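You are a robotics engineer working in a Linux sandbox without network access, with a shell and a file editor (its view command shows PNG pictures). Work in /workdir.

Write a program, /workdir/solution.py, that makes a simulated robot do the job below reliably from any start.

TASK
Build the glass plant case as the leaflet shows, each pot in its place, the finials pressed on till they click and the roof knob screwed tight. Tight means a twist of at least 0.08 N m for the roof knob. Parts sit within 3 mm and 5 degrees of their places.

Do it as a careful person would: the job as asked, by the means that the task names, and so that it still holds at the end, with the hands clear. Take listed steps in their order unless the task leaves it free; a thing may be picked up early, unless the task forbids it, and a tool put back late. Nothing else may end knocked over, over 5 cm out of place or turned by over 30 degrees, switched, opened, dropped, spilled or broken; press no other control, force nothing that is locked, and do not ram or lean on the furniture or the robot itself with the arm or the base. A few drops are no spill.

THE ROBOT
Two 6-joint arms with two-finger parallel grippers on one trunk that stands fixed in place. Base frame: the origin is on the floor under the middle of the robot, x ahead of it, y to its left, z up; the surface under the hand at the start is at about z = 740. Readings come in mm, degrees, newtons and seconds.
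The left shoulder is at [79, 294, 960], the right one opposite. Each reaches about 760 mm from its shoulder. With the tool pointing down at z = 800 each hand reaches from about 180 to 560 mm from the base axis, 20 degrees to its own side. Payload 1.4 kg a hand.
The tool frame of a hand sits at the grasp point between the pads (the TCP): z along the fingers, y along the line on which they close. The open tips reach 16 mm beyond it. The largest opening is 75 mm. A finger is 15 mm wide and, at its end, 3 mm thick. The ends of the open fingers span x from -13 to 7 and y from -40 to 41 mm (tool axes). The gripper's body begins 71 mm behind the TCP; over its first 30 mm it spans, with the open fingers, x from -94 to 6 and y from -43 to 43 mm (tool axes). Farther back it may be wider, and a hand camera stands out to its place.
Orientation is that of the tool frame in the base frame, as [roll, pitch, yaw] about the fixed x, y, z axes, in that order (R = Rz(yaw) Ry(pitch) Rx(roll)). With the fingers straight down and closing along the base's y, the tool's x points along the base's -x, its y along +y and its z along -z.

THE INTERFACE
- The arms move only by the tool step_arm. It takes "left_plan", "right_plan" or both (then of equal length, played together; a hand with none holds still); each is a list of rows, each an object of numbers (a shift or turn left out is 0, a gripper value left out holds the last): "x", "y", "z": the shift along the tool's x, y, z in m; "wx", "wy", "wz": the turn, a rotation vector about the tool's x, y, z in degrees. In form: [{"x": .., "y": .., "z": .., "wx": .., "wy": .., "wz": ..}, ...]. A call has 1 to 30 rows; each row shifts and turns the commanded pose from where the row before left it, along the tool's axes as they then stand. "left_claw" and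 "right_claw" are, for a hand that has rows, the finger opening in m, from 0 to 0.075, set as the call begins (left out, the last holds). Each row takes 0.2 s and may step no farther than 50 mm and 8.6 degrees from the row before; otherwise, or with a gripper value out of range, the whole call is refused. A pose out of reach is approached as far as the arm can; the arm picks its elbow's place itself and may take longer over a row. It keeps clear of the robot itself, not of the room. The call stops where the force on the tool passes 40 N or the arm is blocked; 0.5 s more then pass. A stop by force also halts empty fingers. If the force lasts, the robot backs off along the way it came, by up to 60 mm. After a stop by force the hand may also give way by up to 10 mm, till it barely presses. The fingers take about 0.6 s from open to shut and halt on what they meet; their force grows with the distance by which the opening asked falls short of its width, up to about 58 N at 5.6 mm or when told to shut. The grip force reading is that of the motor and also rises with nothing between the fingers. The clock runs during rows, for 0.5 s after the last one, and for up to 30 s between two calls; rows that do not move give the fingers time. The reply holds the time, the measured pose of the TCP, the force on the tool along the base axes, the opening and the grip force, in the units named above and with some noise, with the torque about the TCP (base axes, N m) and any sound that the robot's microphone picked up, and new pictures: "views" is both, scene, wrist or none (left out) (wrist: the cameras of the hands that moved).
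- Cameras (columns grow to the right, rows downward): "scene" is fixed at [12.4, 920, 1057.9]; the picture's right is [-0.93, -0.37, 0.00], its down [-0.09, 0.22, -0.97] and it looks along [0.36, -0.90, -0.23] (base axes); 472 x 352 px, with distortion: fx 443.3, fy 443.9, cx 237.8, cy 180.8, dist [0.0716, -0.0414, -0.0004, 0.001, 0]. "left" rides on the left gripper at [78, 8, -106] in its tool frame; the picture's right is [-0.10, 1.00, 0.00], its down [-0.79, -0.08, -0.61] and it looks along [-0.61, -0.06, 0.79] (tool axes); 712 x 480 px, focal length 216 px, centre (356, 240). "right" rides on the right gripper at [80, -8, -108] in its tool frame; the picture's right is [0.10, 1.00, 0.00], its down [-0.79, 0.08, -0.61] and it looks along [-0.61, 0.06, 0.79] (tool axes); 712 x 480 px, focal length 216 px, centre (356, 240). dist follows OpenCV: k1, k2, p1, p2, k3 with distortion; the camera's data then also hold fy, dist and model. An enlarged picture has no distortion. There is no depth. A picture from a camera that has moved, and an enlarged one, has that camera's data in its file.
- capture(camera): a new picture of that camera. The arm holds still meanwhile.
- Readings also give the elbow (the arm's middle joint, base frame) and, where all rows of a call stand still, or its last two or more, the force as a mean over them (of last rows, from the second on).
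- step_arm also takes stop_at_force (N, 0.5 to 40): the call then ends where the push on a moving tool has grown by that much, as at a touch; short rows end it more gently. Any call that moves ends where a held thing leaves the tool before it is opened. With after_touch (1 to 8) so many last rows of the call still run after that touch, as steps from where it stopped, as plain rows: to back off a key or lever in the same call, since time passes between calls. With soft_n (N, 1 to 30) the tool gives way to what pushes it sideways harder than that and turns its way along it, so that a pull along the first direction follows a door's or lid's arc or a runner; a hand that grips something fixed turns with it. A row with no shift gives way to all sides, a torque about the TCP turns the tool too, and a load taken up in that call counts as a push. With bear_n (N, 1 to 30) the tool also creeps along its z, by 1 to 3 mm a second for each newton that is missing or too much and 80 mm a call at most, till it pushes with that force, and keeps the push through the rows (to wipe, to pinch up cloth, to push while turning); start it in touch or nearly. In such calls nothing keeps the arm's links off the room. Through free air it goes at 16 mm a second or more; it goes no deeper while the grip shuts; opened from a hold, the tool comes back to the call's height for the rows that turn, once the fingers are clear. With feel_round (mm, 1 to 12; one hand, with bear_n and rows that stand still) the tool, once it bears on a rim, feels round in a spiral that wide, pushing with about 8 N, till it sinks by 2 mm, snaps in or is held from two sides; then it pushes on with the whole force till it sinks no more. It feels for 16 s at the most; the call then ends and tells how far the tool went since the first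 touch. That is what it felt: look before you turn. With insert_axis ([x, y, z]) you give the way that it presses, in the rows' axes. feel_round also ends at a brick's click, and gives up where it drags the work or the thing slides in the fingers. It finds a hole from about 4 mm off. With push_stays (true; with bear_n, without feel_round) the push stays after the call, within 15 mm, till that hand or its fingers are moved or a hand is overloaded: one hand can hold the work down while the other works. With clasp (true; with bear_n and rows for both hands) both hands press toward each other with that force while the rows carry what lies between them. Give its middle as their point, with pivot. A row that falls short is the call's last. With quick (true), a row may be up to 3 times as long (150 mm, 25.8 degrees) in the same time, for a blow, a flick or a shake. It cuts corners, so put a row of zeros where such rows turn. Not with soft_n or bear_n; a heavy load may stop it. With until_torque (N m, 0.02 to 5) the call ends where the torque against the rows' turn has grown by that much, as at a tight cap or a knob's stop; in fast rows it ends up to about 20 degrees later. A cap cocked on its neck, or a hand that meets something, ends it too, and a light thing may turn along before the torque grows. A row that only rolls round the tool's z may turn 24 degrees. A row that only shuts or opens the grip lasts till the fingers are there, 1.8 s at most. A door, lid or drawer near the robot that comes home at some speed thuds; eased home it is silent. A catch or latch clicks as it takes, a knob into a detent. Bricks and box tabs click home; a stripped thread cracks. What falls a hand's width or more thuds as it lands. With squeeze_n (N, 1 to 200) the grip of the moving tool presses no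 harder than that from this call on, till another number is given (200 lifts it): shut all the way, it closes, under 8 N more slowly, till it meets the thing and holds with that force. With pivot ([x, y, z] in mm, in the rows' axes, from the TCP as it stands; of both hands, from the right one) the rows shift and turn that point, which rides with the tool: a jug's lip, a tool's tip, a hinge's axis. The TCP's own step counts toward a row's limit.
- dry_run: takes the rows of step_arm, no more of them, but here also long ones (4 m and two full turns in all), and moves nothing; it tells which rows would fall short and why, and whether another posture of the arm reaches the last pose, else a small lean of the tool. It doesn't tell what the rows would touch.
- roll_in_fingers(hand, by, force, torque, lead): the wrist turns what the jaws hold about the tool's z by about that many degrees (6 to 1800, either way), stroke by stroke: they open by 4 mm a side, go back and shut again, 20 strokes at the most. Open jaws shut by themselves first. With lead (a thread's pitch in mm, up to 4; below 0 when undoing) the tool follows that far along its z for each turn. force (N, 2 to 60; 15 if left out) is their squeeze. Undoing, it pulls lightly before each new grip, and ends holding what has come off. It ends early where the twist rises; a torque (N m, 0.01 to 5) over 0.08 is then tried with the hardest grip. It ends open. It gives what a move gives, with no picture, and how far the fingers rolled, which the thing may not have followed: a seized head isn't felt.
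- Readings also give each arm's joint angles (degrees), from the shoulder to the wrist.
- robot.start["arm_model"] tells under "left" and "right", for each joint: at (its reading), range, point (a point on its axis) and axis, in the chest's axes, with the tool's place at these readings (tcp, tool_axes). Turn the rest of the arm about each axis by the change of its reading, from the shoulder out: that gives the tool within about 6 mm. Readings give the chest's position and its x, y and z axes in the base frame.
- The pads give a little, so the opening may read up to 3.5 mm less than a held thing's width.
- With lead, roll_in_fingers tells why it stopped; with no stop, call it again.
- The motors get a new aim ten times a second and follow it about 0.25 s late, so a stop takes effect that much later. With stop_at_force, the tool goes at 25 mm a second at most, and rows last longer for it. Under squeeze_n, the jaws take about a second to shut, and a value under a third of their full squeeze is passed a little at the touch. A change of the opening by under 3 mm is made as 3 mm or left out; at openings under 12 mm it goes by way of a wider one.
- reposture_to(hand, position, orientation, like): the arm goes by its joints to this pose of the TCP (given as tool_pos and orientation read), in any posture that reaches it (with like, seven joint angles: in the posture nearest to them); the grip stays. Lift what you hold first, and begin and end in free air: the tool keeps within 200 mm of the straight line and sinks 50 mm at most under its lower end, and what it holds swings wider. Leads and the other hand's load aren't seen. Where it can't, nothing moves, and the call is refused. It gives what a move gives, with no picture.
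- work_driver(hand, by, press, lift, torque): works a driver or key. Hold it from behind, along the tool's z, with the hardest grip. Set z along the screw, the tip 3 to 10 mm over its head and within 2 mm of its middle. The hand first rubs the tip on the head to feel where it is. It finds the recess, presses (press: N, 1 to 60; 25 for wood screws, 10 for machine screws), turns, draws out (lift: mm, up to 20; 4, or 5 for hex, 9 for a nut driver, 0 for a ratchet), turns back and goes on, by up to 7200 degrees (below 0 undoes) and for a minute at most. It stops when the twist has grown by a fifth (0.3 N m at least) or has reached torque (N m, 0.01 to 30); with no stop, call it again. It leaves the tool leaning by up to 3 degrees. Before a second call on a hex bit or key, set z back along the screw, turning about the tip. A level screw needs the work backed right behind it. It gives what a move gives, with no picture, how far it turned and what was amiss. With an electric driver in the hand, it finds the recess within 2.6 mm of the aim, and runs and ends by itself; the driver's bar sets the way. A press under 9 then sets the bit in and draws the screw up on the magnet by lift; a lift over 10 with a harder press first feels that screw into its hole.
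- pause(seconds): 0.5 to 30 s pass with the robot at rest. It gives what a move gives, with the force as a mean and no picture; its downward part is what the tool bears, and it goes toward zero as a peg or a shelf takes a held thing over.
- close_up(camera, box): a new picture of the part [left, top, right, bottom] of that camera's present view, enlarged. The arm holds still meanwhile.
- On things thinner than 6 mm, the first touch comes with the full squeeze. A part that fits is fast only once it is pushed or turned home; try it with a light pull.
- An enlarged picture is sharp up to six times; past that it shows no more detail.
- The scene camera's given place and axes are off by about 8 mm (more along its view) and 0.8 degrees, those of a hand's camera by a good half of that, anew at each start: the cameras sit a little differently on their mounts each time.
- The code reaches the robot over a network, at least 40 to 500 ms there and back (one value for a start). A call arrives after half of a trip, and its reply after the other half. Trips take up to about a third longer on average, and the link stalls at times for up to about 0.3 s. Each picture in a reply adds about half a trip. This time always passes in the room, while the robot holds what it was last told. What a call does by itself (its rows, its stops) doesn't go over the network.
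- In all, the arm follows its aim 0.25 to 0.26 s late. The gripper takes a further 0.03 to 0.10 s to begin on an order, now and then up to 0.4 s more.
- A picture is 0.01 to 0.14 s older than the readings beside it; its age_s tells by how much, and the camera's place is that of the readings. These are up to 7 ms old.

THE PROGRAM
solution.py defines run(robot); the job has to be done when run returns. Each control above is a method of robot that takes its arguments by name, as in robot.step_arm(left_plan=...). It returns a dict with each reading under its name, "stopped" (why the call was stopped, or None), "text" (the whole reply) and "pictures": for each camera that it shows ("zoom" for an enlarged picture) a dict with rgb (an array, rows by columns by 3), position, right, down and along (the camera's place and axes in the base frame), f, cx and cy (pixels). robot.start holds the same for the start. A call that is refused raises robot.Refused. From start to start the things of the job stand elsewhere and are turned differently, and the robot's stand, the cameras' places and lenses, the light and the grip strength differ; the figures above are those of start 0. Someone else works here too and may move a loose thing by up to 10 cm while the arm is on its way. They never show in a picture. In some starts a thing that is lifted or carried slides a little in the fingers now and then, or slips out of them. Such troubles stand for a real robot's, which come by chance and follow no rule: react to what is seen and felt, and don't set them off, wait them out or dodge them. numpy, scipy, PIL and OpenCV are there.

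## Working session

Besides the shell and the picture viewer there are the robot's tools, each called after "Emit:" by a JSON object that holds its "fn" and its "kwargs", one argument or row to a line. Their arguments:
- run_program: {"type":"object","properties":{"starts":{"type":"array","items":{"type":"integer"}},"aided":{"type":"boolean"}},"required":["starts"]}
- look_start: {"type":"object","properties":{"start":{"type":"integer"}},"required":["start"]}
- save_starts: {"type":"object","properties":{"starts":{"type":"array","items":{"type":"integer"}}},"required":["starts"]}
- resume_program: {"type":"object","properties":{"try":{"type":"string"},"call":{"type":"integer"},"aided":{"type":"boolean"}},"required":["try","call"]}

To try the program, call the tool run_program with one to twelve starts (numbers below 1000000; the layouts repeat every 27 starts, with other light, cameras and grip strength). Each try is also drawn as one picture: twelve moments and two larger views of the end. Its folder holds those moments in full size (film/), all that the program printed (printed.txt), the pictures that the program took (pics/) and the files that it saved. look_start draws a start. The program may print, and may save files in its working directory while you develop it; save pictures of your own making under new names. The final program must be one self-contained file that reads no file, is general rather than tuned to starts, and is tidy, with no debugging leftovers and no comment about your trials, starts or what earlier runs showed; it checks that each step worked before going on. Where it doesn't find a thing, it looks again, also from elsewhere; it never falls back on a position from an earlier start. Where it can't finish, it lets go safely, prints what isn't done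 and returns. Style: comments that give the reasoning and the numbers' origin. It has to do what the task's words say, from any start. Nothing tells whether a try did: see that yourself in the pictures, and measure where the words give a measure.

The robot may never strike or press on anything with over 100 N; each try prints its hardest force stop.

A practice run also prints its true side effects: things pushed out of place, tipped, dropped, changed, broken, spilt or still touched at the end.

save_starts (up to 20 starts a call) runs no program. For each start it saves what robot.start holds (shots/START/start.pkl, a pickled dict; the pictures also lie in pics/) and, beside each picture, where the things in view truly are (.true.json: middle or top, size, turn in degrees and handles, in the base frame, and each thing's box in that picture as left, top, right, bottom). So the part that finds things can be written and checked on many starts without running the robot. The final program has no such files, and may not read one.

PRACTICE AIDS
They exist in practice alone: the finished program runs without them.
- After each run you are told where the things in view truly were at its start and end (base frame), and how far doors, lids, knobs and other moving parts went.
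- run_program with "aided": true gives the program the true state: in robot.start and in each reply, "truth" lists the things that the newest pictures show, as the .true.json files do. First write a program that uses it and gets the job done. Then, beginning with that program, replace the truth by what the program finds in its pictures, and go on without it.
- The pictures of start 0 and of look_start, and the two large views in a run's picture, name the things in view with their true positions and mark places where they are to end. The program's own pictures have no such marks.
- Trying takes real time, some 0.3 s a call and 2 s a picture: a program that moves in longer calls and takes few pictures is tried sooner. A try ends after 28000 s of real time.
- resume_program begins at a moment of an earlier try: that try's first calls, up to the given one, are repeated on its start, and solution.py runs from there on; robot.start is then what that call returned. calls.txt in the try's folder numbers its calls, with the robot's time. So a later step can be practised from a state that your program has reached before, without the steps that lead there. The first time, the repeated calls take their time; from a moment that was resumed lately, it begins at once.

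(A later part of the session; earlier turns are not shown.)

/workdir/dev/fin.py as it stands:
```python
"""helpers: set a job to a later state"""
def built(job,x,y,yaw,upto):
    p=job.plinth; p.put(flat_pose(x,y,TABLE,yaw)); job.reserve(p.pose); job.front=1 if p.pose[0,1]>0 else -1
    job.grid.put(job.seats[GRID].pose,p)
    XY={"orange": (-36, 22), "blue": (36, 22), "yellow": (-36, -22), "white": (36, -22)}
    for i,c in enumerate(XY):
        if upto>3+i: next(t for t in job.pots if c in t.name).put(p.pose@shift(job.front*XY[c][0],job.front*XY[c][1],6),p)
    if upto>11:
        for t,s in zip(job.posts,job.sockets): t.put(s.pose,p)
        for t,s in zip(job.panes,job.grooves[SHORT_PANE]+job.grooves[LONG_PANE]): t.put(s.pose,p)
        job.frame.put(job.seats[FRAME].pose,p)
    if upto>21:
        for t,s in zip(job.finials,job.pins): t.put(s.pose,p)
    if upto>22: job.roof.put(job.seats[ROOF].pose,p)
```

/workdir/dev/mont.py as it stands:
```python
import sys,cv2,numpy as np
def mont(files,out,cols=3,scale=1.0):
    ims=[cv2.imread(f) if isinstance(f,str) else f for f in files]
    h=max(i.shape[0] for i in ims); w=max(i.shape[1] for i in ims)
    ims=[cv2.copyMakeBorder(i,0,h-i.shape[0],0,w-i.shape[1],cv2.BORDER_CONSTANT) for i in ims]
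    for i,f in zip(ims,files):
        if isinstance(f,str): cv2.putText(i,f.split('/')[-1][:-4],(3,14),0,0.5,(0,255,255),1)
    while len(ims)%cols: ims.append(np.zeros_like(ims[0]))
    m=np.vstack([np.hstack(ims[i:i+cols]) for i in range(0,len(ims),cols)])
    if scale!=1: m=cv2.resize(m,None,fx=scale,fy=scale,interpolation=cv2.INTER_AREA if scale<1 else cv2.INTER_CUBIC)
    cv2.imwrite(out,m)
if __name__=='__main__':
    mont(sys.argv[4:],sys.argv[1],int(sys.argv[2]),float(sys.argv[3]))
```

View /tmp/a.png

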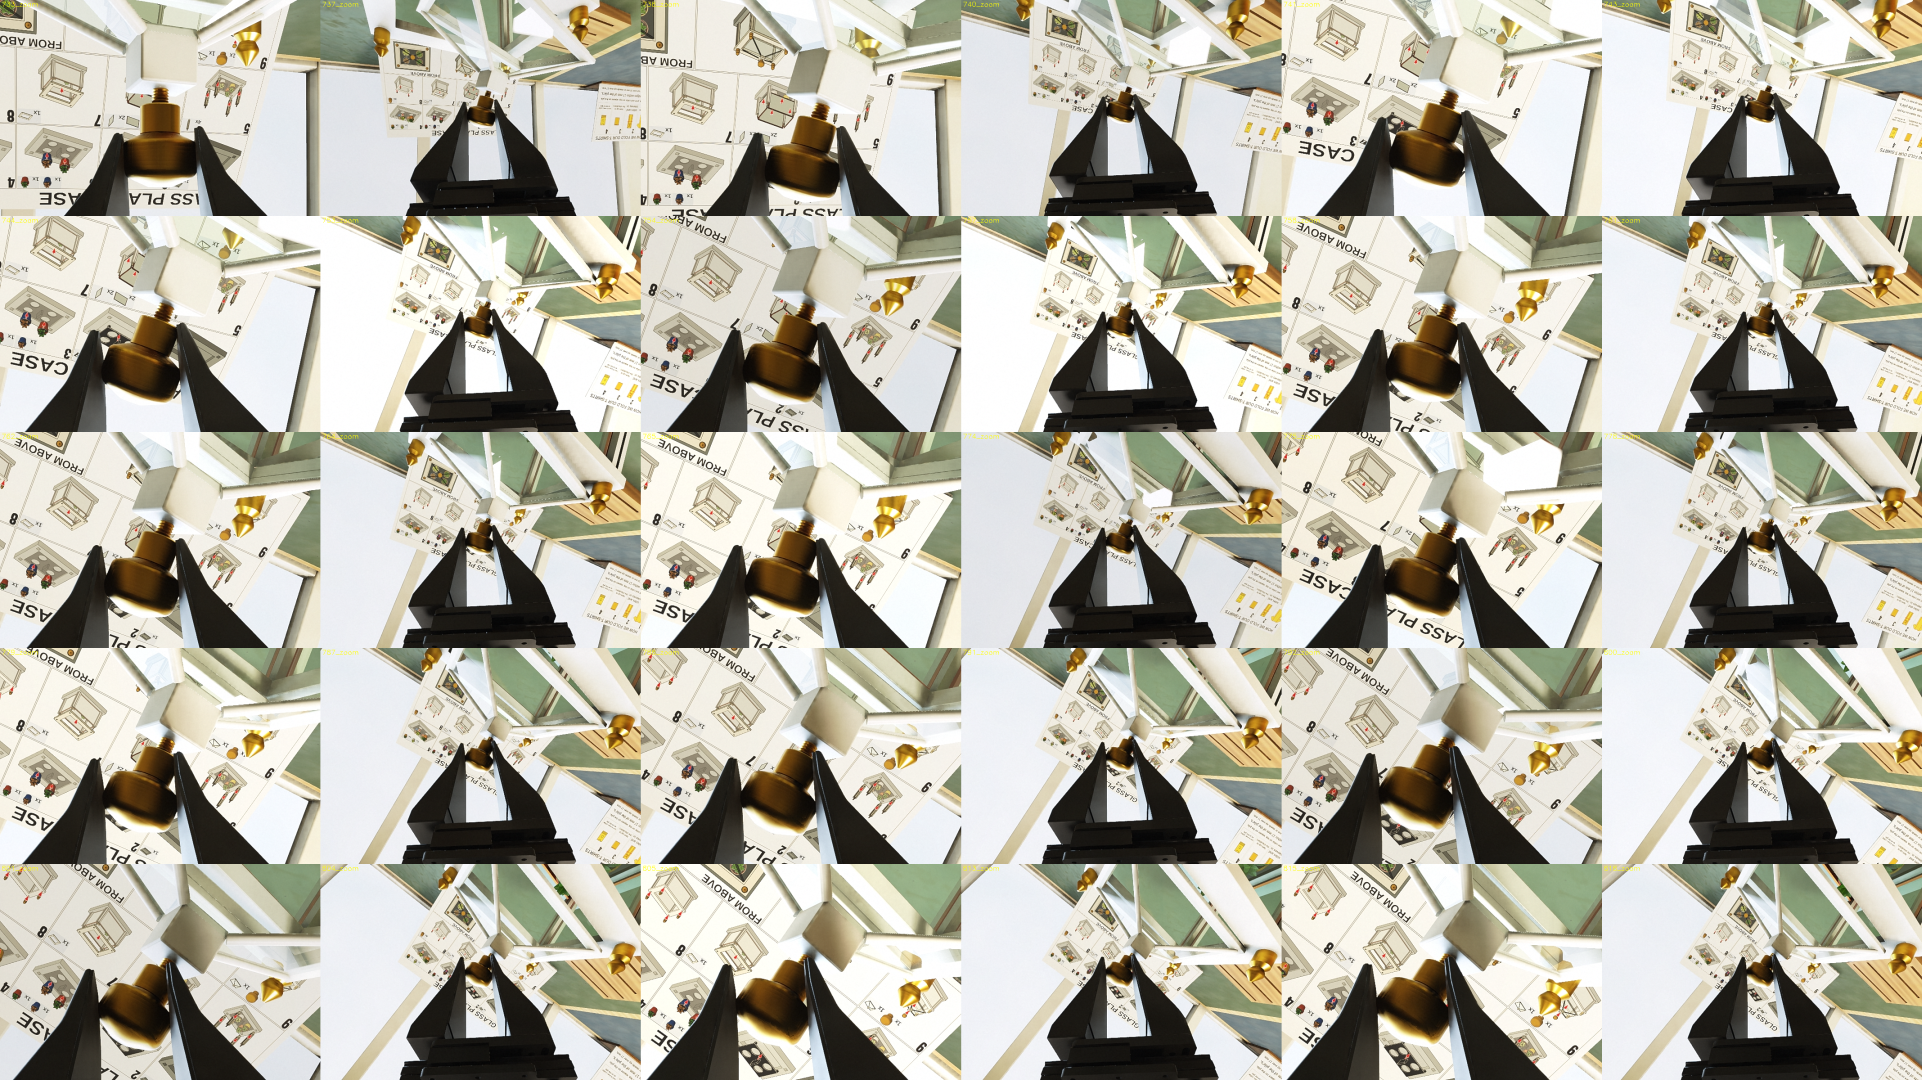

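```bash
cd /workdir/dev && f=$(ls ../runs/079_start179/pics/*zoom.png | tail -n 77 | head -n 15); python3 mont.py /tmp/a.png 5 0.55 $f; sed -n 1738,1812p ../solution.py; sed -n 668,700p ../runs/079_start179/calls.txt | cut -c1-150 | tr '\n' ';'; cat pics_.py | head -60; cat ../runs/079_start179/pics/735_zoom.json
```

```text
            norm(pot.colour - POT_COLOURS[name]) ** 2 for pot, name in zip(self.pots, names)))
        for pot, name in zip(self.pots, names):
            pot.name = name + " pot"


# ---------------------------------------------------------------------------------------------
# Planning: which hand takes a part in which way, and where the plinth has to stand for that
# ---------------------------------------------------------------------------------------------

LIFT = 26  # a part is lifted straight by this much: the holders' holes are up to 20 mm deep
THREAD = 5.2  # how far the knob sinks as it is screwed on, in about six turns
DETOUR = 0.9  # the cost of putting a part down on the way; an easy hold costs about 0.3


class Seat:
    """A place for a part, on the table or in a `base`.

    entry:  how far above that place the part may first touch what guides it
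    aim:    how well it has to be aimed there
    home:   a part that comes to rest lower than this is in; one that rests higher is caught
    guides: the kinds of things in the base that tell best where the place is
    """

    def __init__(self, local, base=None, entry=0.0, aim=0.8, home=3.5, guides=()):
        self.local, self.base = local, base
        self.entry, self.aim, self.home, self.guides = entry, aim, home, guides

    @property
    def pose(self):
        return self.base.pose @ self.local if self.base else self.local


class Leg:
    """One carry: the arm, its pose in the part's frame, its opening, and the seat with the spin
    about z at which the part arrives there. `choice` is the hold's place in a table of costs."""

    def __init__(self, arm, grip, opening, seat, spin=np.eye(4), choice=None):
        self.arm, self.grip, self.opening = arm, grip, opening
        self.seat, self.spin, self.choice = seat, spin, choice


def raked(thing, poses):
    """Where the middle of a small part ends when the frame or roof that lies round it is moved there."""
    inside = np.clip(place_of(inverse(poses), thing.middle), (-55, -30, 0), (55, 30, 40))
    return (poses[..., :3, :3] @ inside[..., None])[..., 0] + poses[..., :3, 3]


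class Planner(Survey):
    def __init__(self, robot):
        super().__init__(robot)
        plinth = self.plinth
        self.kept_clear = []  # solids over the ways of the plinth and the rack
        self.coming = np.zeros((0, PLANES, 4))  # the room that the finished case will take
        self.rack_home = None  # where the rack stood before it was pulled
        self.rng = np.random.default_rng(0)
        self.beds = [Seat(shift(x, y, 6), plinth, 14, 1.0, 6) for x, y in GRID_HOLES]
        self.sockets = [Seat(shift(x, y, 7), plinth, 17, home=6) for x, y in SOCKETS]
        # A pane has to pass the posts' pins, which end 131 mm above the plinth's top.
        groove = functools.partial(Seat, base=plinth, entry=131, home=5, guides=(PLINTH, POST))
        self.grooves = {LONG_PANE: [groove(shift(0, y, 24)) for y in (55, -55)],
                        SHORT_PANE: [groove(flat_pose(x, 0, 24, 90)) for x in (80, -80)]}
        self.pins = [Seat(shift(x, y, 144), plinth, 11, home=6, guides=(FRAME, POST)) for x, y in SOCKETS]
        self.seats = {GRID: Seat(shift(z=6), plinth, 18, 1.1),
                      FRAME: Seat(shift(z=134), plinth, 21, 1.0, guides=(POST,)),
                      ROOF: Seat(shift(z=137), plinth, 29, 1.1, 3, (FRAME,)),
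                      KNOB: Seat(shift(z=199.5 + THREAD), plinth, 3, 0.6, 1.3, (FRAME, FINIAL))}
        slots = [Seat(pane.local, self.rack, 20, home=6) for pane in self.panes]
        holes = [Seat(post.local, self.stand, 17, home=6) for post in self.posts]
        self.holes = {POST: holes + self.sockets, SHORT_PANE: slots[:2], LONG_PANE: slots[2:]}

    def ease(self, kind, poses, rise, solids=None):
        """Costs [pose, arm, spin, grip] of holding a thing at these poses: for joints near their
        limits, a leaning hand and, if solids are given, little room and a blocked view."""
        poses = np.reshape(poses, (-1, 4, 4))
        on_end = abs(poses[0, 2, 2]) > 0.7
668 1207.3 s step_arm;669 1207.7 s close_up;670 1208.3 s close_up;671 1210.1 s step_arm;672 1211.4 s step_arm;673 1212.7 s step_arm;674 1214.0 s step_arm;675 1215.3 s step_arm;676 1216.6 s step_arm;677 1218.1 s step_arm;678 1218.5 s close_up;679 1219.2 s close_up;680 1221.5 s step_arm;681 1224.6 s step_arm;682 1233.0 s step_arm;683 1233.4 s close_up;684 1234.0 s close_up;685 1236.8 s step_arm;686 1237.2 s close_up;687 1237.8 s close_up;688 1240.0 s step_arm;689 1240.3 s close_up;690 1241.0 s close_up;691 1242.9 s step_arm;692 1244.4 s step_arm;693 1245.9 s step_arm;694 1247.4 s step_arm;695 1249.0 s step_arm;696 1250.2 s step_arm;697 1251.5 s step_arm;698 1253.0 s step_arm;699 1253.4 s close_up;700 1254.0 s close_up;from lib import *
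exec(open('fin.py').read())
def pic(run,n,job,hand,width=50):
    d=glob.glob(f'/workdir/runs/{run}*')[0]+f'/pics/{n}_zoom'
    p=json.load(open(d+'.json')); p['rgb']=np.ascontiguousarray(cv2.imread(d+'.png')[:,:,::-1])
    arm=job.arms[hand=='right']; arm.q=arm.kin.joints_for(camera_pose(p)@inverse(arm.model.given_mount))
    return View(p,arm.pose@arm.model.mount(),hand_solids(width)@inverse(arm.pose))cat: ../runs/079_start179/pics/735_zoom.json: No such file or directory
```

View /tmp/a.png

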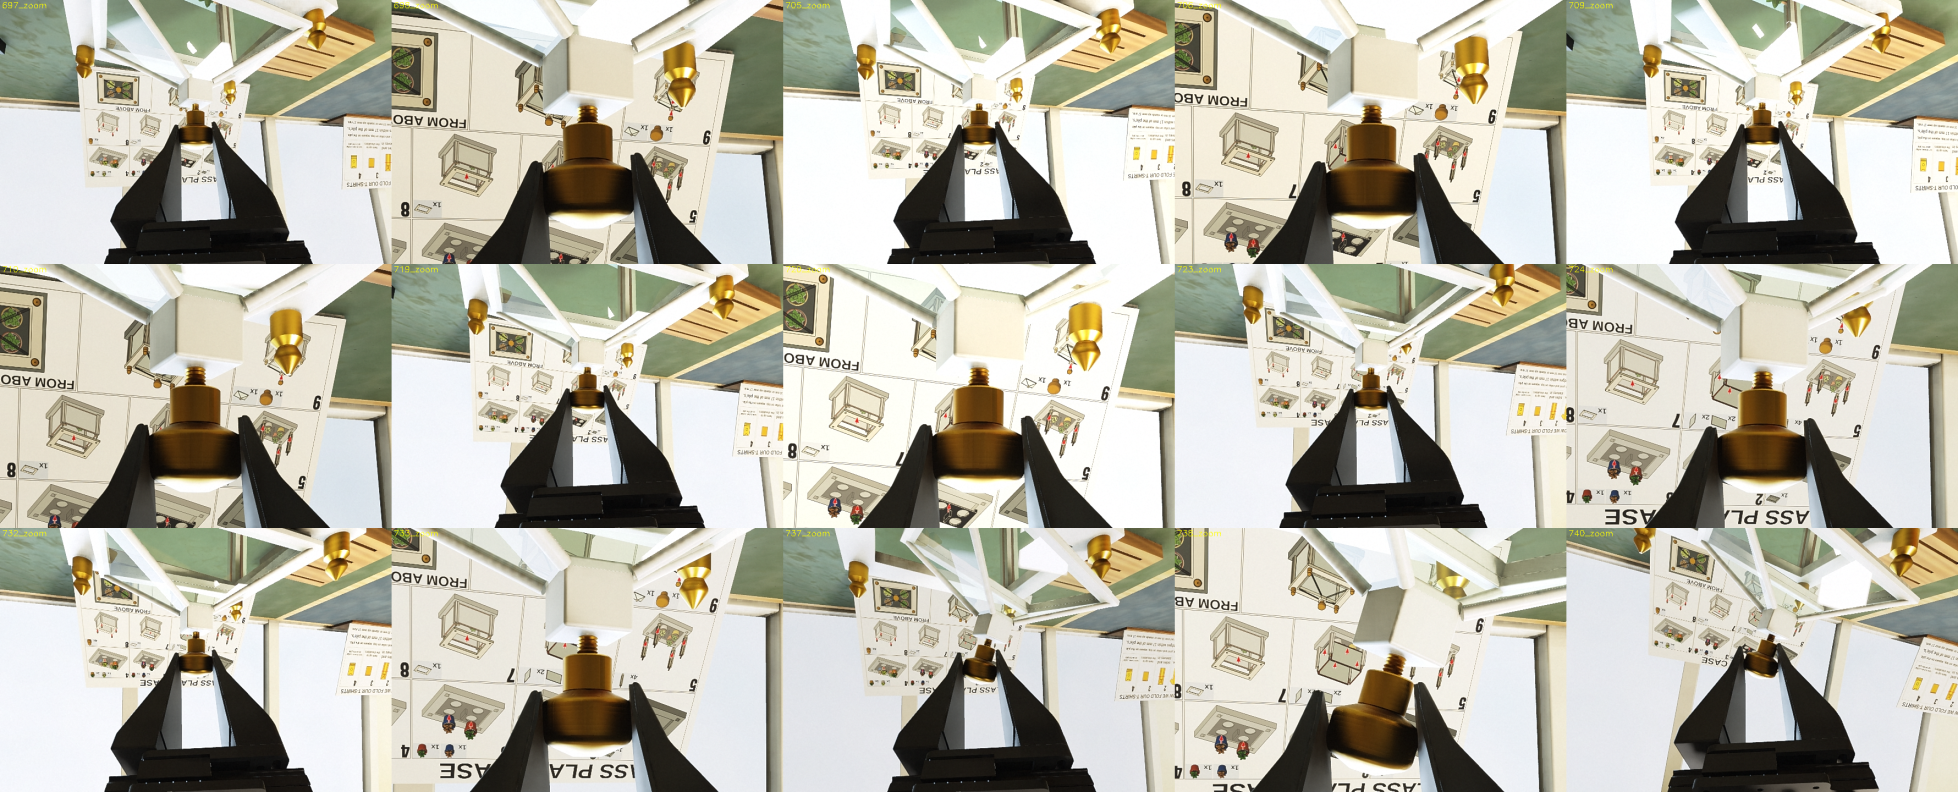

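```bash
cd /workdir/dev; f=$(ls ../runs/079_start179/pics/*zoom.png | tail -n 89 | head -n 12); for s in 078_start141 078_start145 079_start170 079_start175; do f="$f $(ls ../runs/$s/pics/*zoom.png | tail -n 2 | head -n 1)"; done; python3 mont.py /tmp/a.png 4 0.68 $f; grep -n "def nudge" -A22 ../solution.py; grep -n "def turnable" -A14 ../solution.py; sed -n 1812,1905p ../solution.py
```

```text
1193:    def nudge(self, goal, point, share, down=0.0):
1194-        """Changes the command by a share of what the tool lacks to the goal, turning about a point
1195-        of the tool frame, and takes it `down` besides."""
1196-        here = shift(*place_of(self.pose, point))
1197-        miss = to_vector(inverse(here) @ goal @ inverse(self.pose) @ here)
1198-        return self.slide(raised(here @ from_vector(share * miss) @ inverse(here) @ self.aimed, -down), stride=12)
1199-
1200-    def settle(self, goal, points=((0, 0, 0),), within=0.6):
1201-        """Brings some points of the tool frame to where they are at the goal. The joints stick and
1202-        then slip by about a millimetre, so each correction takes only part of the miss."""
1203-        free = self.force
1204-        for _ in range(5):
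1205-            if norm((apply(goal, points) - apply(self.pose, points)) * [1, 1, 0.5], axis=1).max() < within:
1206-                break
1207-            before = self.aimed
1208-            if self.nudge(goal, np.mean(points, 0), 0.7) or norm(self.force - free) > 13:
1209-                self.slide(before)  # it has met something, and is not to lean on that
1210-                break
1211-        self.sag = np.clip((self.pose - self.aimed)[:3, 3], -3, 3)
1212-
1213-    def set_fingers(self, opening, **options):
1214-        self.play([np.zeros(6)], opening, **options)
1215-
1938:    def turnable(self, arm, tools, knob):
1939-        q = arm.joints_for(tools)
1940-        return (arm.kin.slack(q) > 2) & (self.clearance(arm, q, 40, self.solids([knob])) > 1)
1941-
1942-    def stroke(self, knob):
1943-        """The arm and the tool poses for the longest clockwise turn of the knob. The fingers are
1944-        44 mm off the wrist's axis, so turning takes reach, of which a leaning hand has more. They
1945-        hold deep, since the knob will sink."""
1946-        ways = []
1947-        for arm, lean in itertools.product(self.arms, (0, 15, 30)):
1948-            grip = pinches((0, 0, 18 - THREAD), 7, (lean,))[0] @ shift(x=3)
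1949-            tools = knob.pose @ turn(Z_AXIS, -np.arange(0, 540, 6)) @ grip
1950-            fine = self.turnable(arm, tools, knob) & self.turnable(arm, tools @ shift(z=-KNOB.back), knob)
1951-            for first in np.flatnonzero(fine[:60]):
1952-                count = np.logical_and.accumulate(fine[first:first + 26]).sum()
        on_end = abs(poses[0, 2, 2]) > 0.7
        spins = kind.spins if on_end else kind.spins[:1]
        usable = kind.level if on_end else np.abs((poses[0] @ kind.grips)[:, 2, 1]) < 0.12  # fingertips level
        tools = poses[:, None, None] @ spins[:, None] @ kind.grips[usable]
        path = np.array([tools, tools @ shift(z=-kind.back), raised(tools, rise)])
        costs = np.full((len(poses), 2, len(spins), len(usable)), np.inf)
        for index, arm in enumerate(self.arms):
            q = arm.joints_for(path)
            slack = arm.kin.slack(q).min(0)
            cost = np.where(slack > 1.5, np.exp(-np.abs(slack) / 7), np.inf) + ((180 - lean_of(tools)) / 90) ** 2
            for opening in np.unique(kind.openings) if solids is not None else ():
                some = np.isfinite(cost) & (kind.openings[usable] == opening)
                if some.any():
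                    room = self.clearance(arm, q[:, some], opening, solids).reshape(3, -1).min(0)
                    cost[some] += np.where(room > -1, 0.9 * np.exp(-np.abs(room + 1) / 4), np.inf)
                    # The camera stands farthest out and so strays most. It has to come near the
                    # table, but is kept off everything else where there is a choice.
                    eyes = place_of(path[:, some], arm.model.given_mount[:3, 3])
                    room = depth_outside(solids[1:], eyes).min(0) - 21
                    cost[some] += np.exp(-np.maximum(room, 0) / 6)
                    cost[some] += np.mean([hidden(solids, point, eyes[1], -1)
                                           for point in apply(poses[0], thinned(kind.shape.hull, 7))], 0)
            costs[:, index][..., usable] = cost
        costs[..., kind.exact:] += 0.15
        return costs + 0.6 * kind.askew

    def takeable(self, thing, solids):
        return np.isfinite(self.ease(thing.kind, thing.pose, LIFT, solids)).any()

    def loose(self):
        """The parts that lie on the table by themselves."""
        return [thing for thing in self.things
                if len(thing.kind.grips) and not (thing.base or thing.lost or thing is self.plinth)]

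    def is_free(self, seat):
        return all(norm(thing.pose[:3, 3] - seat.pose[:3, 3]) > 5 for thing in self.things)

    def ground(self, without=()):
        """The things on the table as plain boxes."""
        return [thing.shape.bounds @ inverse(thing.pose) for thing in self.things
                if not (thing in without or thing.base or thing.lost)]

    def spots(self, thing):
        """Free seats where a part may be put down and taken anew. Room that is kept clear is only
        used if there is no other."""
        holes = [seat for seat in self.holes.get(thing.kind, ()) if self.is_free(seat)]
        if thing.kind in self.holes and (thing.kind is not POST or thing.base in (self.stand, self.plinth)):
            return holes
        x, y, yaw = self.rng.uniform((200, -560, 0), (680, 600, 360), (16000, 3)).T
        yaw[::2] = 90 * np.round(yaw[::2] / 90)  # a large part fits best along the table's edge
        # What lies upside down can only be stood up by way of its side.
        stances = np.array([thing.kind.stances[int(lean_of(thing.pose) > 135)], thing.stance(thing.pose)])
        poses = flat_pose(x, y, TABLE, yaw) @ stances[self.rng.integers(0, 2, len(x))]
        poses = poses[norm(poses[:, :2, 3] - thing.pose[:2, 3], axis=1) > 15]
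        for avoided in (self.ground([thing]), self.kept_clear):
            free = poses
            for point in (thing.shape.middle, *self.rng.permutation(thing.shape.filling)):
                points = footprint(place_of(free, point))
                free = free[(depth_outside(np.array(avoided), points) > 12) & (self.on_mat(points) > 3)]
            poses = free if len(free) > 2 or avoided is not self.kept_clear else poses
        return holes + [Seat(pose, aim=4, home=6) for pose in poses[:200]]

    def plan(self, thing, seat, detour=DETOUR, failed=(), held=None):
        """The next leg towards the seat: straight there, or to a spot where it can be taken in a
        better way or by the other hand. Without a seat, just to any free spot. The legs that have
        `failed` blur the costs, so that they are not tried over and over. `held` is the leg under way."""
        kind, now = thing.kind, self.solids([thing])
        later = now if seat else np.concatenate([now, self.coming])

        def costs_at(seat, solids=now):
            costs = self.ease(kind, seat.pose, max(seat.entry + 12, LIFT), solids)[0]
            if seat is self.seats[KNOB]:  # the hand has to go on turning from there
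                costs = costs + 0.15 * sum(np.isinf(np.roll(costs, spins, 1)) for spins in range(1, 11))
            if seat.base:
                costs[..., kind.exact:] = np.inf
            for leg in filter(None, failed):
                costs[leg.choice[0], :, leg.choice[2]] += 0.6 if leg.seat is seat else 0.15
            return costs + self.rng.uniform(0, 0.15 * len(failed), costs.shape)

        def exposure(pose):
            way = np.linspace(pose[:3, 3], seat.pose[:3, 3] if seat else pose[:3, 3], 12)
            return kind.brass * self.hazard(way).mean() * (norm(way[-1] - way[0]) + 50) / 250

        if held:
            here = np.full((2, kind.fold, len(kind.grips)), np.inf)
            here[held.choice] = 0
        else:
            here = costs_at(Seat(thing.pose))
        start, best = here.min(1), (np.inf,)
        if seat:
            there = costs_at(seat)
            end = there.min(1)
            best = ((start + end).min() + exposure(thing.pose), seat, there)
```

View /tmp/a.png

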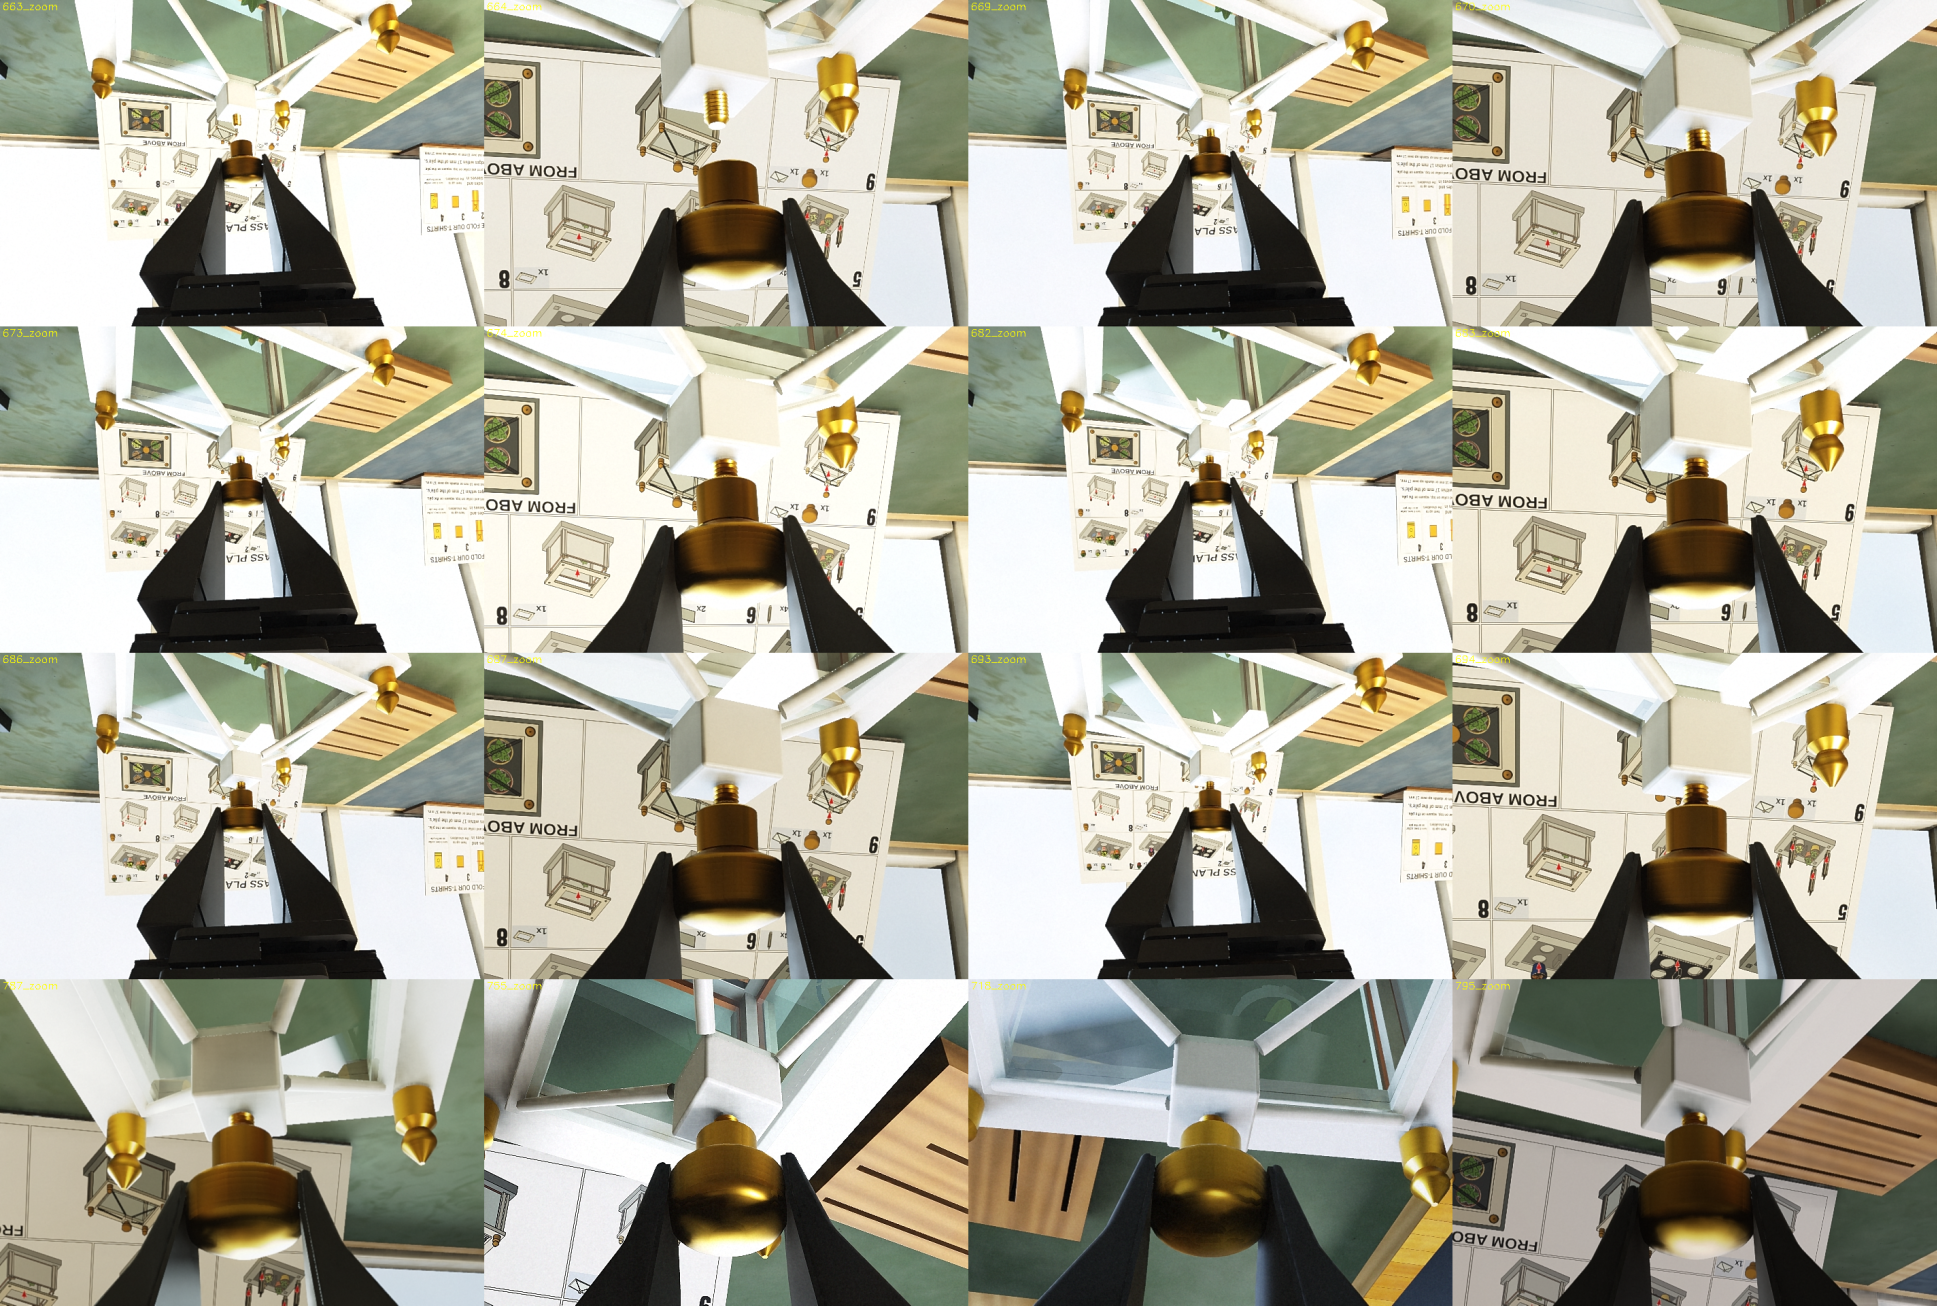

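```bash
cd /workdir/dev && ls ../runs/079_start179/pics/ | tail -n 4; cat ../runs/079_start179/pics/670_zoom.json | tr -d ' \n'; echo; grep -n "^class View" -A62 ../solution.py; grep -n "def outline_colours" -A14 ../solution.py; sed -n 1905,1937p ../solution.py; sed -n 651,676p ../solution.py; grep -n "    def view" -A22 ../solution.py; cat fin.py | head -30; grep -n "no free way" -B42 -A3 ../solution.py; cat m_rnd.py | head -70
```

```text
911_zoom.json
911_zoom.png
913_zoom.json
913_zoom.png
{"position":[228.5,2.8,1007.6],"right":[-0.2538,0.9646,0.0721],"down":[0.2282,-0.0127,0.9735],"along":[0.9399,0.2635,-0.2169],"f":971.2,"cx":353.8,"cy":400.9,"age_s":0.097}
716:class View:
717-    """One picture, with the camera's pose and the solids that may stand in its way."""
718-
719-    def __init__(self, picture, pose, blockers=()):
720-        self.rgb = picture["rgb"]
721-        self.f = picture["f"]
722-        self.centre = np.array([picture["cx"], picture["cy"]]) - 0.5  # pixel 0 spans 0 to 1
723-        self.size = np.array(self.rgb.shape[1::-1])
724-        self.pose, self.eye = pose, pose[:3, 3]
725-        self.blockers = np.reshape(blockers, (-1, PLANES, 4))
726-        # The root evens out the contrast between dark and light parts.
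727-        smooth = cv2.GaussianBlur(16 * np.sqrt(self.rgb.astype(np.float32) + 8), (0, 0), 0.9)
728-        dx, dy = (cv2.Sobel(smooth, -1, *order, scale=0.125) for order in ((1, 0), (0, 1)))
729-        # Most pixels show no edge, so the median gradient is the camera's grain.
730-        grain = np.median(np.sqrt((dx[::4, ::4] ** 2 + dy[::4, ::4] ** 2).sum(-1)))
731-        self.faint = max(2.2 * grain, 1.5)
732-        # A dozen views are kept at once, so their maps are packed into small integers.
733-        self.gradients = [np.int16(128 * d) for d in (dx, dy)]
734-        self.distances = np.uint8([16 * np.sqrt(np.minimum(d, 250)) + 0.5 for d in self.distance_maps(dx, dy)])
735-        # Where the picture is burnt out, white on white shows no edge.
736-        grey = self.rgb.mean(2, dtype=np.float32)
737-        self.glare = cv2.erode(grey, np.ones((7, 7))) > max(0.92 * np.percentile(grey[::4, ::4], 99), 180)
738-
739-    def distance_maps(self, dx, dy):
740-        """For each direction, the pixels to the nearest edge that runs about that way."""
741-        is_edge = cv2.Canny(np.int16(8 * dx), np.int16(8 * dy), 8 * self.faint, 14 * self.faint, L2gradient=True) > 0
742-        rows, columns = np.nonzero(is_edge)
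743-        gx, gy = dx[rows, columns], dy[rows, columns]
744-        angle = 0.5 * np.arctan2(2 * (gx * gy).sum(1), (gx * gx - gy * gy).sum(1)) + np.pi / 2
745-        for k in range(DIRECTIONS):
746-            off = (angle / np.pi * DIRECTIONS - k + DIRECTIONS / 2) % DIRECTIONS
747-            near = np.abs(off - DIRECTIONS / 2) < 0.95
748-            image = np.ones(is_edge.shape, np.uint8)
749-            image[rows[near], columns[near]] = 0
750-            yield cv2.distanceTransform(image, cv2.DIST_L2, 3)
751-
752-    def behind(self, solids):
753-        """The same view, with more that may stand in its way."""
754-        other = copy.copy(self)
755-        other.blockers = np.concatenate([self.blockers, solids])
756-        return other
757-
758-    def pixels(self, points):
759-        """Pixels of points in the camera's frame."""
760-        return points[..., :2] / np.maximum(points[..., 2:], 1e-3) * self.f + self.centre
761-
762-    def inside(self, pixels, border=3):
763-        return ((pixels > border) & (pixels < self.size - 1 - border)).all(-1)
764-
765-    def shows(self, points):
766-        """Which points are in the picture and not hidden. The blockers are grown a little, since
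767-        they are only known to a millimetre or so."""
768-        local = apply(inverse(self.pose), points)
769-        shown = self.inside(self.pixels(local)) & (local[:, 2] > 20)
770-        shown[shown] = ~hidden(self.blockers, self.eye, points[shown], 0.8)
771-        return shown
772-
773-    def colours(self, points):
774-        """Red, green and blue at those of the points that the picture shows."""
775-        shown = self.shows(points)
776-        columns, rows = self.pixels(apply(inverse(self.pose), points[shown])).round().astype(int).T
777-        return shown, self.rgb[rows, columns] + 6.0  # so that black counts as grey
778-
931:def outline_colours(shape, T, view, *depths):
932-    """The colours so many mm inside the outline of a turned shape; grey if none of that shows."""
933-    eye = place_of(inverse(T), view.eye)
934-    edges = shape.turned.outline(eye)
935-    inwards = unit(np.cross(edges[:, 3:], edges[:, :3] - eye))
936-    inwards *= np.sign((inwards * (shape.middle - edges[:, :3])).sum(1, keepdims=True))
937-    rgb = view.colours(apply(T, np.vstack([edges[:, :3] + depth * inwards for depth in depths])))[1]
938-    return rgb if len(rgb) else np.ones((1, 3))
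939-
940-
941-def brassiness(shape, T, view):
942-    """Up to 1 for what looks like a brass part. Wood has nearly the same colour, but it is matt,
943-    and its colour goes on outside the outline."""
944-    hue = norm(np.median(shares(outline_colours(shape, T, view, 2)), 0) - BRASS)
945-    dark, light = np.percentile(outline_colours(shape, T, view, 1.5, 3, 4.5, 6).sum(1), (10, 90))

        def by_way_of(spot, costs):
            hold = costs.min(-2)
            onward = (hold + end).min((-2, -1)) if seat else hold.min((-2, -1))
            # Where no single stop will do, one that gets the part into easy reach is a step ahead,
            # the more so if it can be stood upright from there.
            ahead = (hold + np.where(kind.level & (lean_of(kind.grips) > 120), 4, 6)).min((-2, -1))
            return (start + hold).min((-2, -1)) + np.minimum(onward, ahead) + detour + exposure(spot.pose)

        if not seat or best[0] > start.min() + end.min() + detour:
            spots = self.spots(thing)
            rough = [by_way_of(spot, self.ease(kind, spot.pose, LIFT)[0]) for spot in spots]
            for count, index in enumerate(np.argsort(rough)[:60]):
                costs = costs_at(spots[index], later)
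                best = min(best, (by_way_of(spots[index], costs), spots[index], costs), key=lambda way: way[0])
                if count >= 8 and best[0] < 5:
                    break
        if not np.isfinite(best[0]):
            raise Trouble("no hand can carry the %s" % thing.name)
        _, seat, there = best
        arm, grip = np.unravel_index((start + there.min(1)).argmin(), start.shape)
        first, last = here[arm, :, grip].argmin(), there[arm, :, grip].argmin()
        return Leg(self.arms[arm], kind.spins[first] @ kind.grips[grip], kind.openings[grip], seat,
                   kind.spins[last] @ inverse(kind.spins[first]), (arm, first, grip))

    def hardest(self, kind, seats):
        """Of the free seats the one that is hardest to reach: it goes first, while there is room."""
        seats = [seat for seat in seats if self.is_free(seat)]
        costs = self.ease(kind, [seat.pose for seat in seats], seats[0].entry + 12)
        waiting = [thing.pose for thing in self.things if thing.kind is kind and thing.base is not self.plinth]
        arm = self.ease(kind, waiting, LIFT).min((0, 2, 3)).argmin()
        return seats[costs[:, arm, :, :kind.exact].min((1, 2)).argmax()]

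    tilts = (-30, -15, 0, 20, 35, 46, 52)
    rough = [pinches(middle, 6.2, tilts, ASKEW)]
    # End on, the pads must cover its point with their lowest corner.
    rough += [turn(Z_AXIS, heading) @ shift(x=0.08 * np.array(tilts)) @ pinches((0, 0, 7.3), 6.2, tilts)
              for heading in (72, 90, 108, 252, 270, 288)]
    grips, rough = ([inverse(stance) @ grip for grip in some] for some in (grips, rough))
    grips.append(pinches((0, 0, 10), 6.5, (-15, 0, 15, 30)))
    return Kind(shape, 24, 14.6, 30, grips, rough, (stance, np.eye(4)), brass=True)


def pot_kind():
    shape = pot_shape()
    fallen = lying(shape, 13.5, 79.6)  # on its foot's edge and its rim's
    rough = [pinches((0, 0, 33.5), 8, (40, 48, 54, 59)), toppled_grips(fallen, 31, 10, headings=ASKEW)]
    return Kind(shape, 24, 38, 52, [pinches((0, 0, 33.5), 7, (-15, 0, 15, 30))], rough, (np.eye(4), fallen))


def post_kind():
    """With its camera over a post the hand could not see the post's foot, so it leans little that
    way. One that has fallen is first stood up on the mat, where that needs no exact aim."""
    shape = post_shape()
    fallen = lying(shape, 8)
    rough = [toppled_grips(fallen, z, 5.5, (-31, -15, 0, 25, 46), ASKEW) for z in (35, 105)]
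    return Kind(shape, 4, 16, 62, [pointing((0, 0, 112), 0, (-12, 0, 12, 24, 36, 46, 56))], rough, (np.eye(4), fallen))


1219:    def view(self, point=None, radius=0.0, box=None):
1220-        """A new picture: whole, or enlarged to a box of pixels or to `radius` mm round a point."""
1221-        whole = self.robot.start["pictures"][self.hand]
1222-        size = np.array(whole["rgb"].shape[1::-1], float)
1223-        if point is not None:
1224-            seen = place_of(inverse(self.pose @ self.model.mount()), point)
1225-            depth = max(seen[2], 30)
1226-            half = size / 2 * np.clip(2 * radius * whole["f"] / depth / size[1], 1 / 6, 1)
1227-            middle = np.clip(seen[:2] / depth * whole["f"] + size / 2, half, size - half)
1228-            box = (*(middle - half), *(middle + half))
1229-        picture = self.picture(box or (0, 0, *size))
1230-        return View(picture, self.pose @ self.model.mount(), hand_solids(self.width) @ inverse(self.pose))
1231-
1232-
1233-# ---------------------------------------------------------------------------------------------
1234-# What stands on the table, and how the arms get about without touching it
1235-# ---------------------------------------------------------------------------------------------
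1236-
1237-NOWHERE = shift(z=-2000)  # where a thing is kept while its place is not known
1238-PERCH = 21  # about how high the tops of the plinth, the grid in it, the rack and the stand are
1239-
1240-
1241-def footprint(points):
--
1481:    def viewpoints(self, arm, point, distance, without=()):
1482-        """Tool poses that the arm can take with a point about this far off in the clear part of
1483-        its camera's view, the camera's places, and a cost for each."""
1484-        turned, tilt, side, back = combinations(range(-90, 91, 30), range(-15, 61, 15), (-25, 0, 25),
1485-                                                np.array([1, 1.35, 1.8, 2.4]) * (distance - 120))
1486-        # The point is put 20 degrees off the fingers' line, where they hide least.
1487-        tools = (pointing(point, bearing(point[:2] - arm.kin.base), tilt, side) @ turn(Z_AXIS, -turned)
1488-                 @ shift(0.36 * (back + 108) - 80, 0, -back))
1489-        q = arm.joints_for(tools)
1490-        keep = np.flatnonzero(arm.kin.slack(q) > 4)
1491-        keep = keep[self.clearance(arm, q[keep], arm.width, self.solids([self.carried(arm)]), self.load(arm)) > 16]
1492-        eyes = place_of(tools[keep], arm.model.given_mount[:3, 3])
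1493-        slant = np.degrees(np.arccos(unit(eyes - point)[:, 2]))
1494-        blockers = self.blockers([*without, self.carried(arm)])
1495-        blocked = sum(hidden(blockers, point + (9 * a, 9 * b, 0), eyes, 2) for a, b in CORNERS)
1496-        return tools[keep], eyes, norm(eyes - point, axis=1) / distance + (slant / 60) ** 2 + 0.5 * blocked
1497-
1498-
1499-# ---------------------------------------------------------------------------------------------
1500-# Finding the things
1501-# ---------------------------------------------------------------------------------------------
1502-
1503-def table_doubt(T, view, slid, unsure=1.3, spun=None):
"""helpers: set a job to a later state"""
def built(job,x,y,yaw,upto):
    p=job.plinth; p.put(flat_pose(x,y,TABLE,yaw)); job.reserve(p.pose); job.front=1 if p.pose[0,1]>0 else -1
    job.grid.put(job.seats[GRID].pose,p)
    XY={"orange": (-36, 22), "blue": (36, 22), "yellow": (-36, -22), "white": (36, -22)}
    for i,c in enumerate(XY):
        if upto>3+i: next(t for t in job.pots if c in t.name).put(p.pose@shift(job.front*XY[c][0],job.front*XY[c][1],6),p)
    if upto>11:
        for t,s in zip(job.posts,job.sockets): t.put(s.pose,p)
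        for t,s in zip(job.panes,job.grooves[SHORT_PANE]+job.grooves[LONG_PANE]): t.put(s.pose,p)
        job.frame.put(job.seats[FRAME].pose,p)
    if upto>21:
        for t,s in zip(job.finials,job.pins): t.put(s.pose,p)
    if upto>22: job.roof.put(job.seats[ROOF].pose,p)
1424-            return left.min(), q[left.argmin()]
1425-
1426-        rolls = held and held.kind.brass
1427-        nodes = np.vstack([self.stopovers(arm, ends), self.low_stopovers(arm, ends) if rolls else ends[:0]])
1428-        nodes = np.vstack([ends, nodes[(arm.kin.slack(nodes) > -5) & (spare(nodes) > -2)]])
1429-        lengths = efforts = apart(nodes, nodes)
1430-        if rolls:
1431-            spots = arm.model.true_pose(nodes)[:, :3, 3]
1432-            efforts = lengths * (1 + 2 * sum(self.hazard(spots + part * (spots[:, None] - spots))
1433-                                             for part in np.linspace(0, 1, 6)))
1434-        for ample, allowance in [(25, 0)] * bool(held) + [(14, 0), (14, 5)]:  # a load may slide down
1435-            costs = efforts + 25
1436-            for _ in range(400):
1437-                before = dijkstra(costs, indices=1, return_predecessors=True)[1]
1438-                way = [0]
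1439-                while way[-1] not in (1, -9999):
1440-                    way.append(before[way[-1]])
1441-                if way[-1] != 1:
1442-                    break
1443-                blocked = [link for link in zip(way, way[1:]) if tightest(*link, ample)[0] < -allowance]
1444-                if not blocked:
1445-                    return nodes[way[1:]]
1446-                for a, b in blocked:
1447-                    costs[a, b] = costs[b, a] = np.inf
1448-                    # Other links that pass near the same tight place are put off.
1449-                    off = apart(nodes, tightest(a, b, ample)[1])
1450-                    costs += 0.05 * efforts.mean() * np.exp((lengths - off - off.T) / 10)
1451-        return None
1452-
1453-    def go(self, arm, *choices, opening=None):
1454-        for _ in range(3):  # a move that grazes a joint's limit ends there, and is taken up again
1455-            if gap(arm.pose, arm.aimed)[0] > 6:
1456-                arm.resync()
1457-            ways = (self.route(arm, arm.joints_for(tool), opening or arm.width) for tool in choices[:6])
1458-            way = next((way for way in ways if way is not None), None)
1459-            if way is None:
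1460-                break
1461-            arm.parked = False
1462-            if arm.follow(way, 36 if self.carried(arm) else 46, opening=opening):
1463-                raise Trouble("the %s arm was stopped: %s" % (arm.hand, arm.reply["stopped"]))
1464-            if gap(arm.kin.forward(way[-1]), arm.aim)[0] < 15:
1465-                return
1466:        raise Trouble("no free way for the %s arm" % arm.hand)
1467-
1468-    def park(self, arm):
1469-        """Out to its own side, where the other arm never comes."""
from m_sc import *
what=sys.argv[1]; r=np.random.default_rng(int(OPT.get('seed',0)))
SITES={'074_start171':(412,9,88),'074_start180':(378,73,-2),'074_start187':(387,150,-90)}
for i in range(int(OPT.get('n',12))):
    run=list(SITES)[i%3]; job=from_ck(run); x,y,yaw=SITES[run]
    if what=='knob':
        built(job,x,y,yaw,23); t=job.knob; k=1+(i//3)%3
        while True:
            t.put(flat_pose(*r.normal((x,y),130),740,r.uniform(0,360))@KNOB.stances[k])
            if not job.in_the_way(t,t.pose,3) and job.on_mat(t.middle)>0: break
        attempt('%s st%d %s'%(run[-3:],k,t.middle[:2].round()),job,job.fit_knob)
    if what=='pot':
        built(job,x,y,yaw,4+i%3); c=list(POT_COLOURS)[1+i%3]; t=next(p for p in job.pots if c in p.name)
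        while True:
            t.put(job.plinth.pose@flat_pose(*r.uniform((-80,-55),(80,55)),20.5,r.uniform(0,360))@POT.stances[1])
            if depth_outside(job.solids([t]),apply(t.pose,t.shape.hull)).min()>-3: break
        attempt('%s %s'%(run[-3:],place_of(inverse(job.plinth.pose),t.middle).round()),job,lambda:job.plant(c))
    if what=='fin':
        built(job,x,y,yaw,20); t=job.finials[0]
        for f,s in zip(job.finials[1:],job.pins): f.put(s.pose,job.plinth)
        while True:
            d,a=r.uniform(700,770),r.uniform(-.1,.4); t.put(flat_pose(60+d*np.cos(a),-300+d*np.sin(a),740,r.uniform(0,360))@FINIAL.stances[0])
            if not job.in_the_way(t,t.pose,15): break
        attempt('%s %.0f %s'%(run[-3:],d,t.middle[:2].round()),job,job.fit_finial)
```

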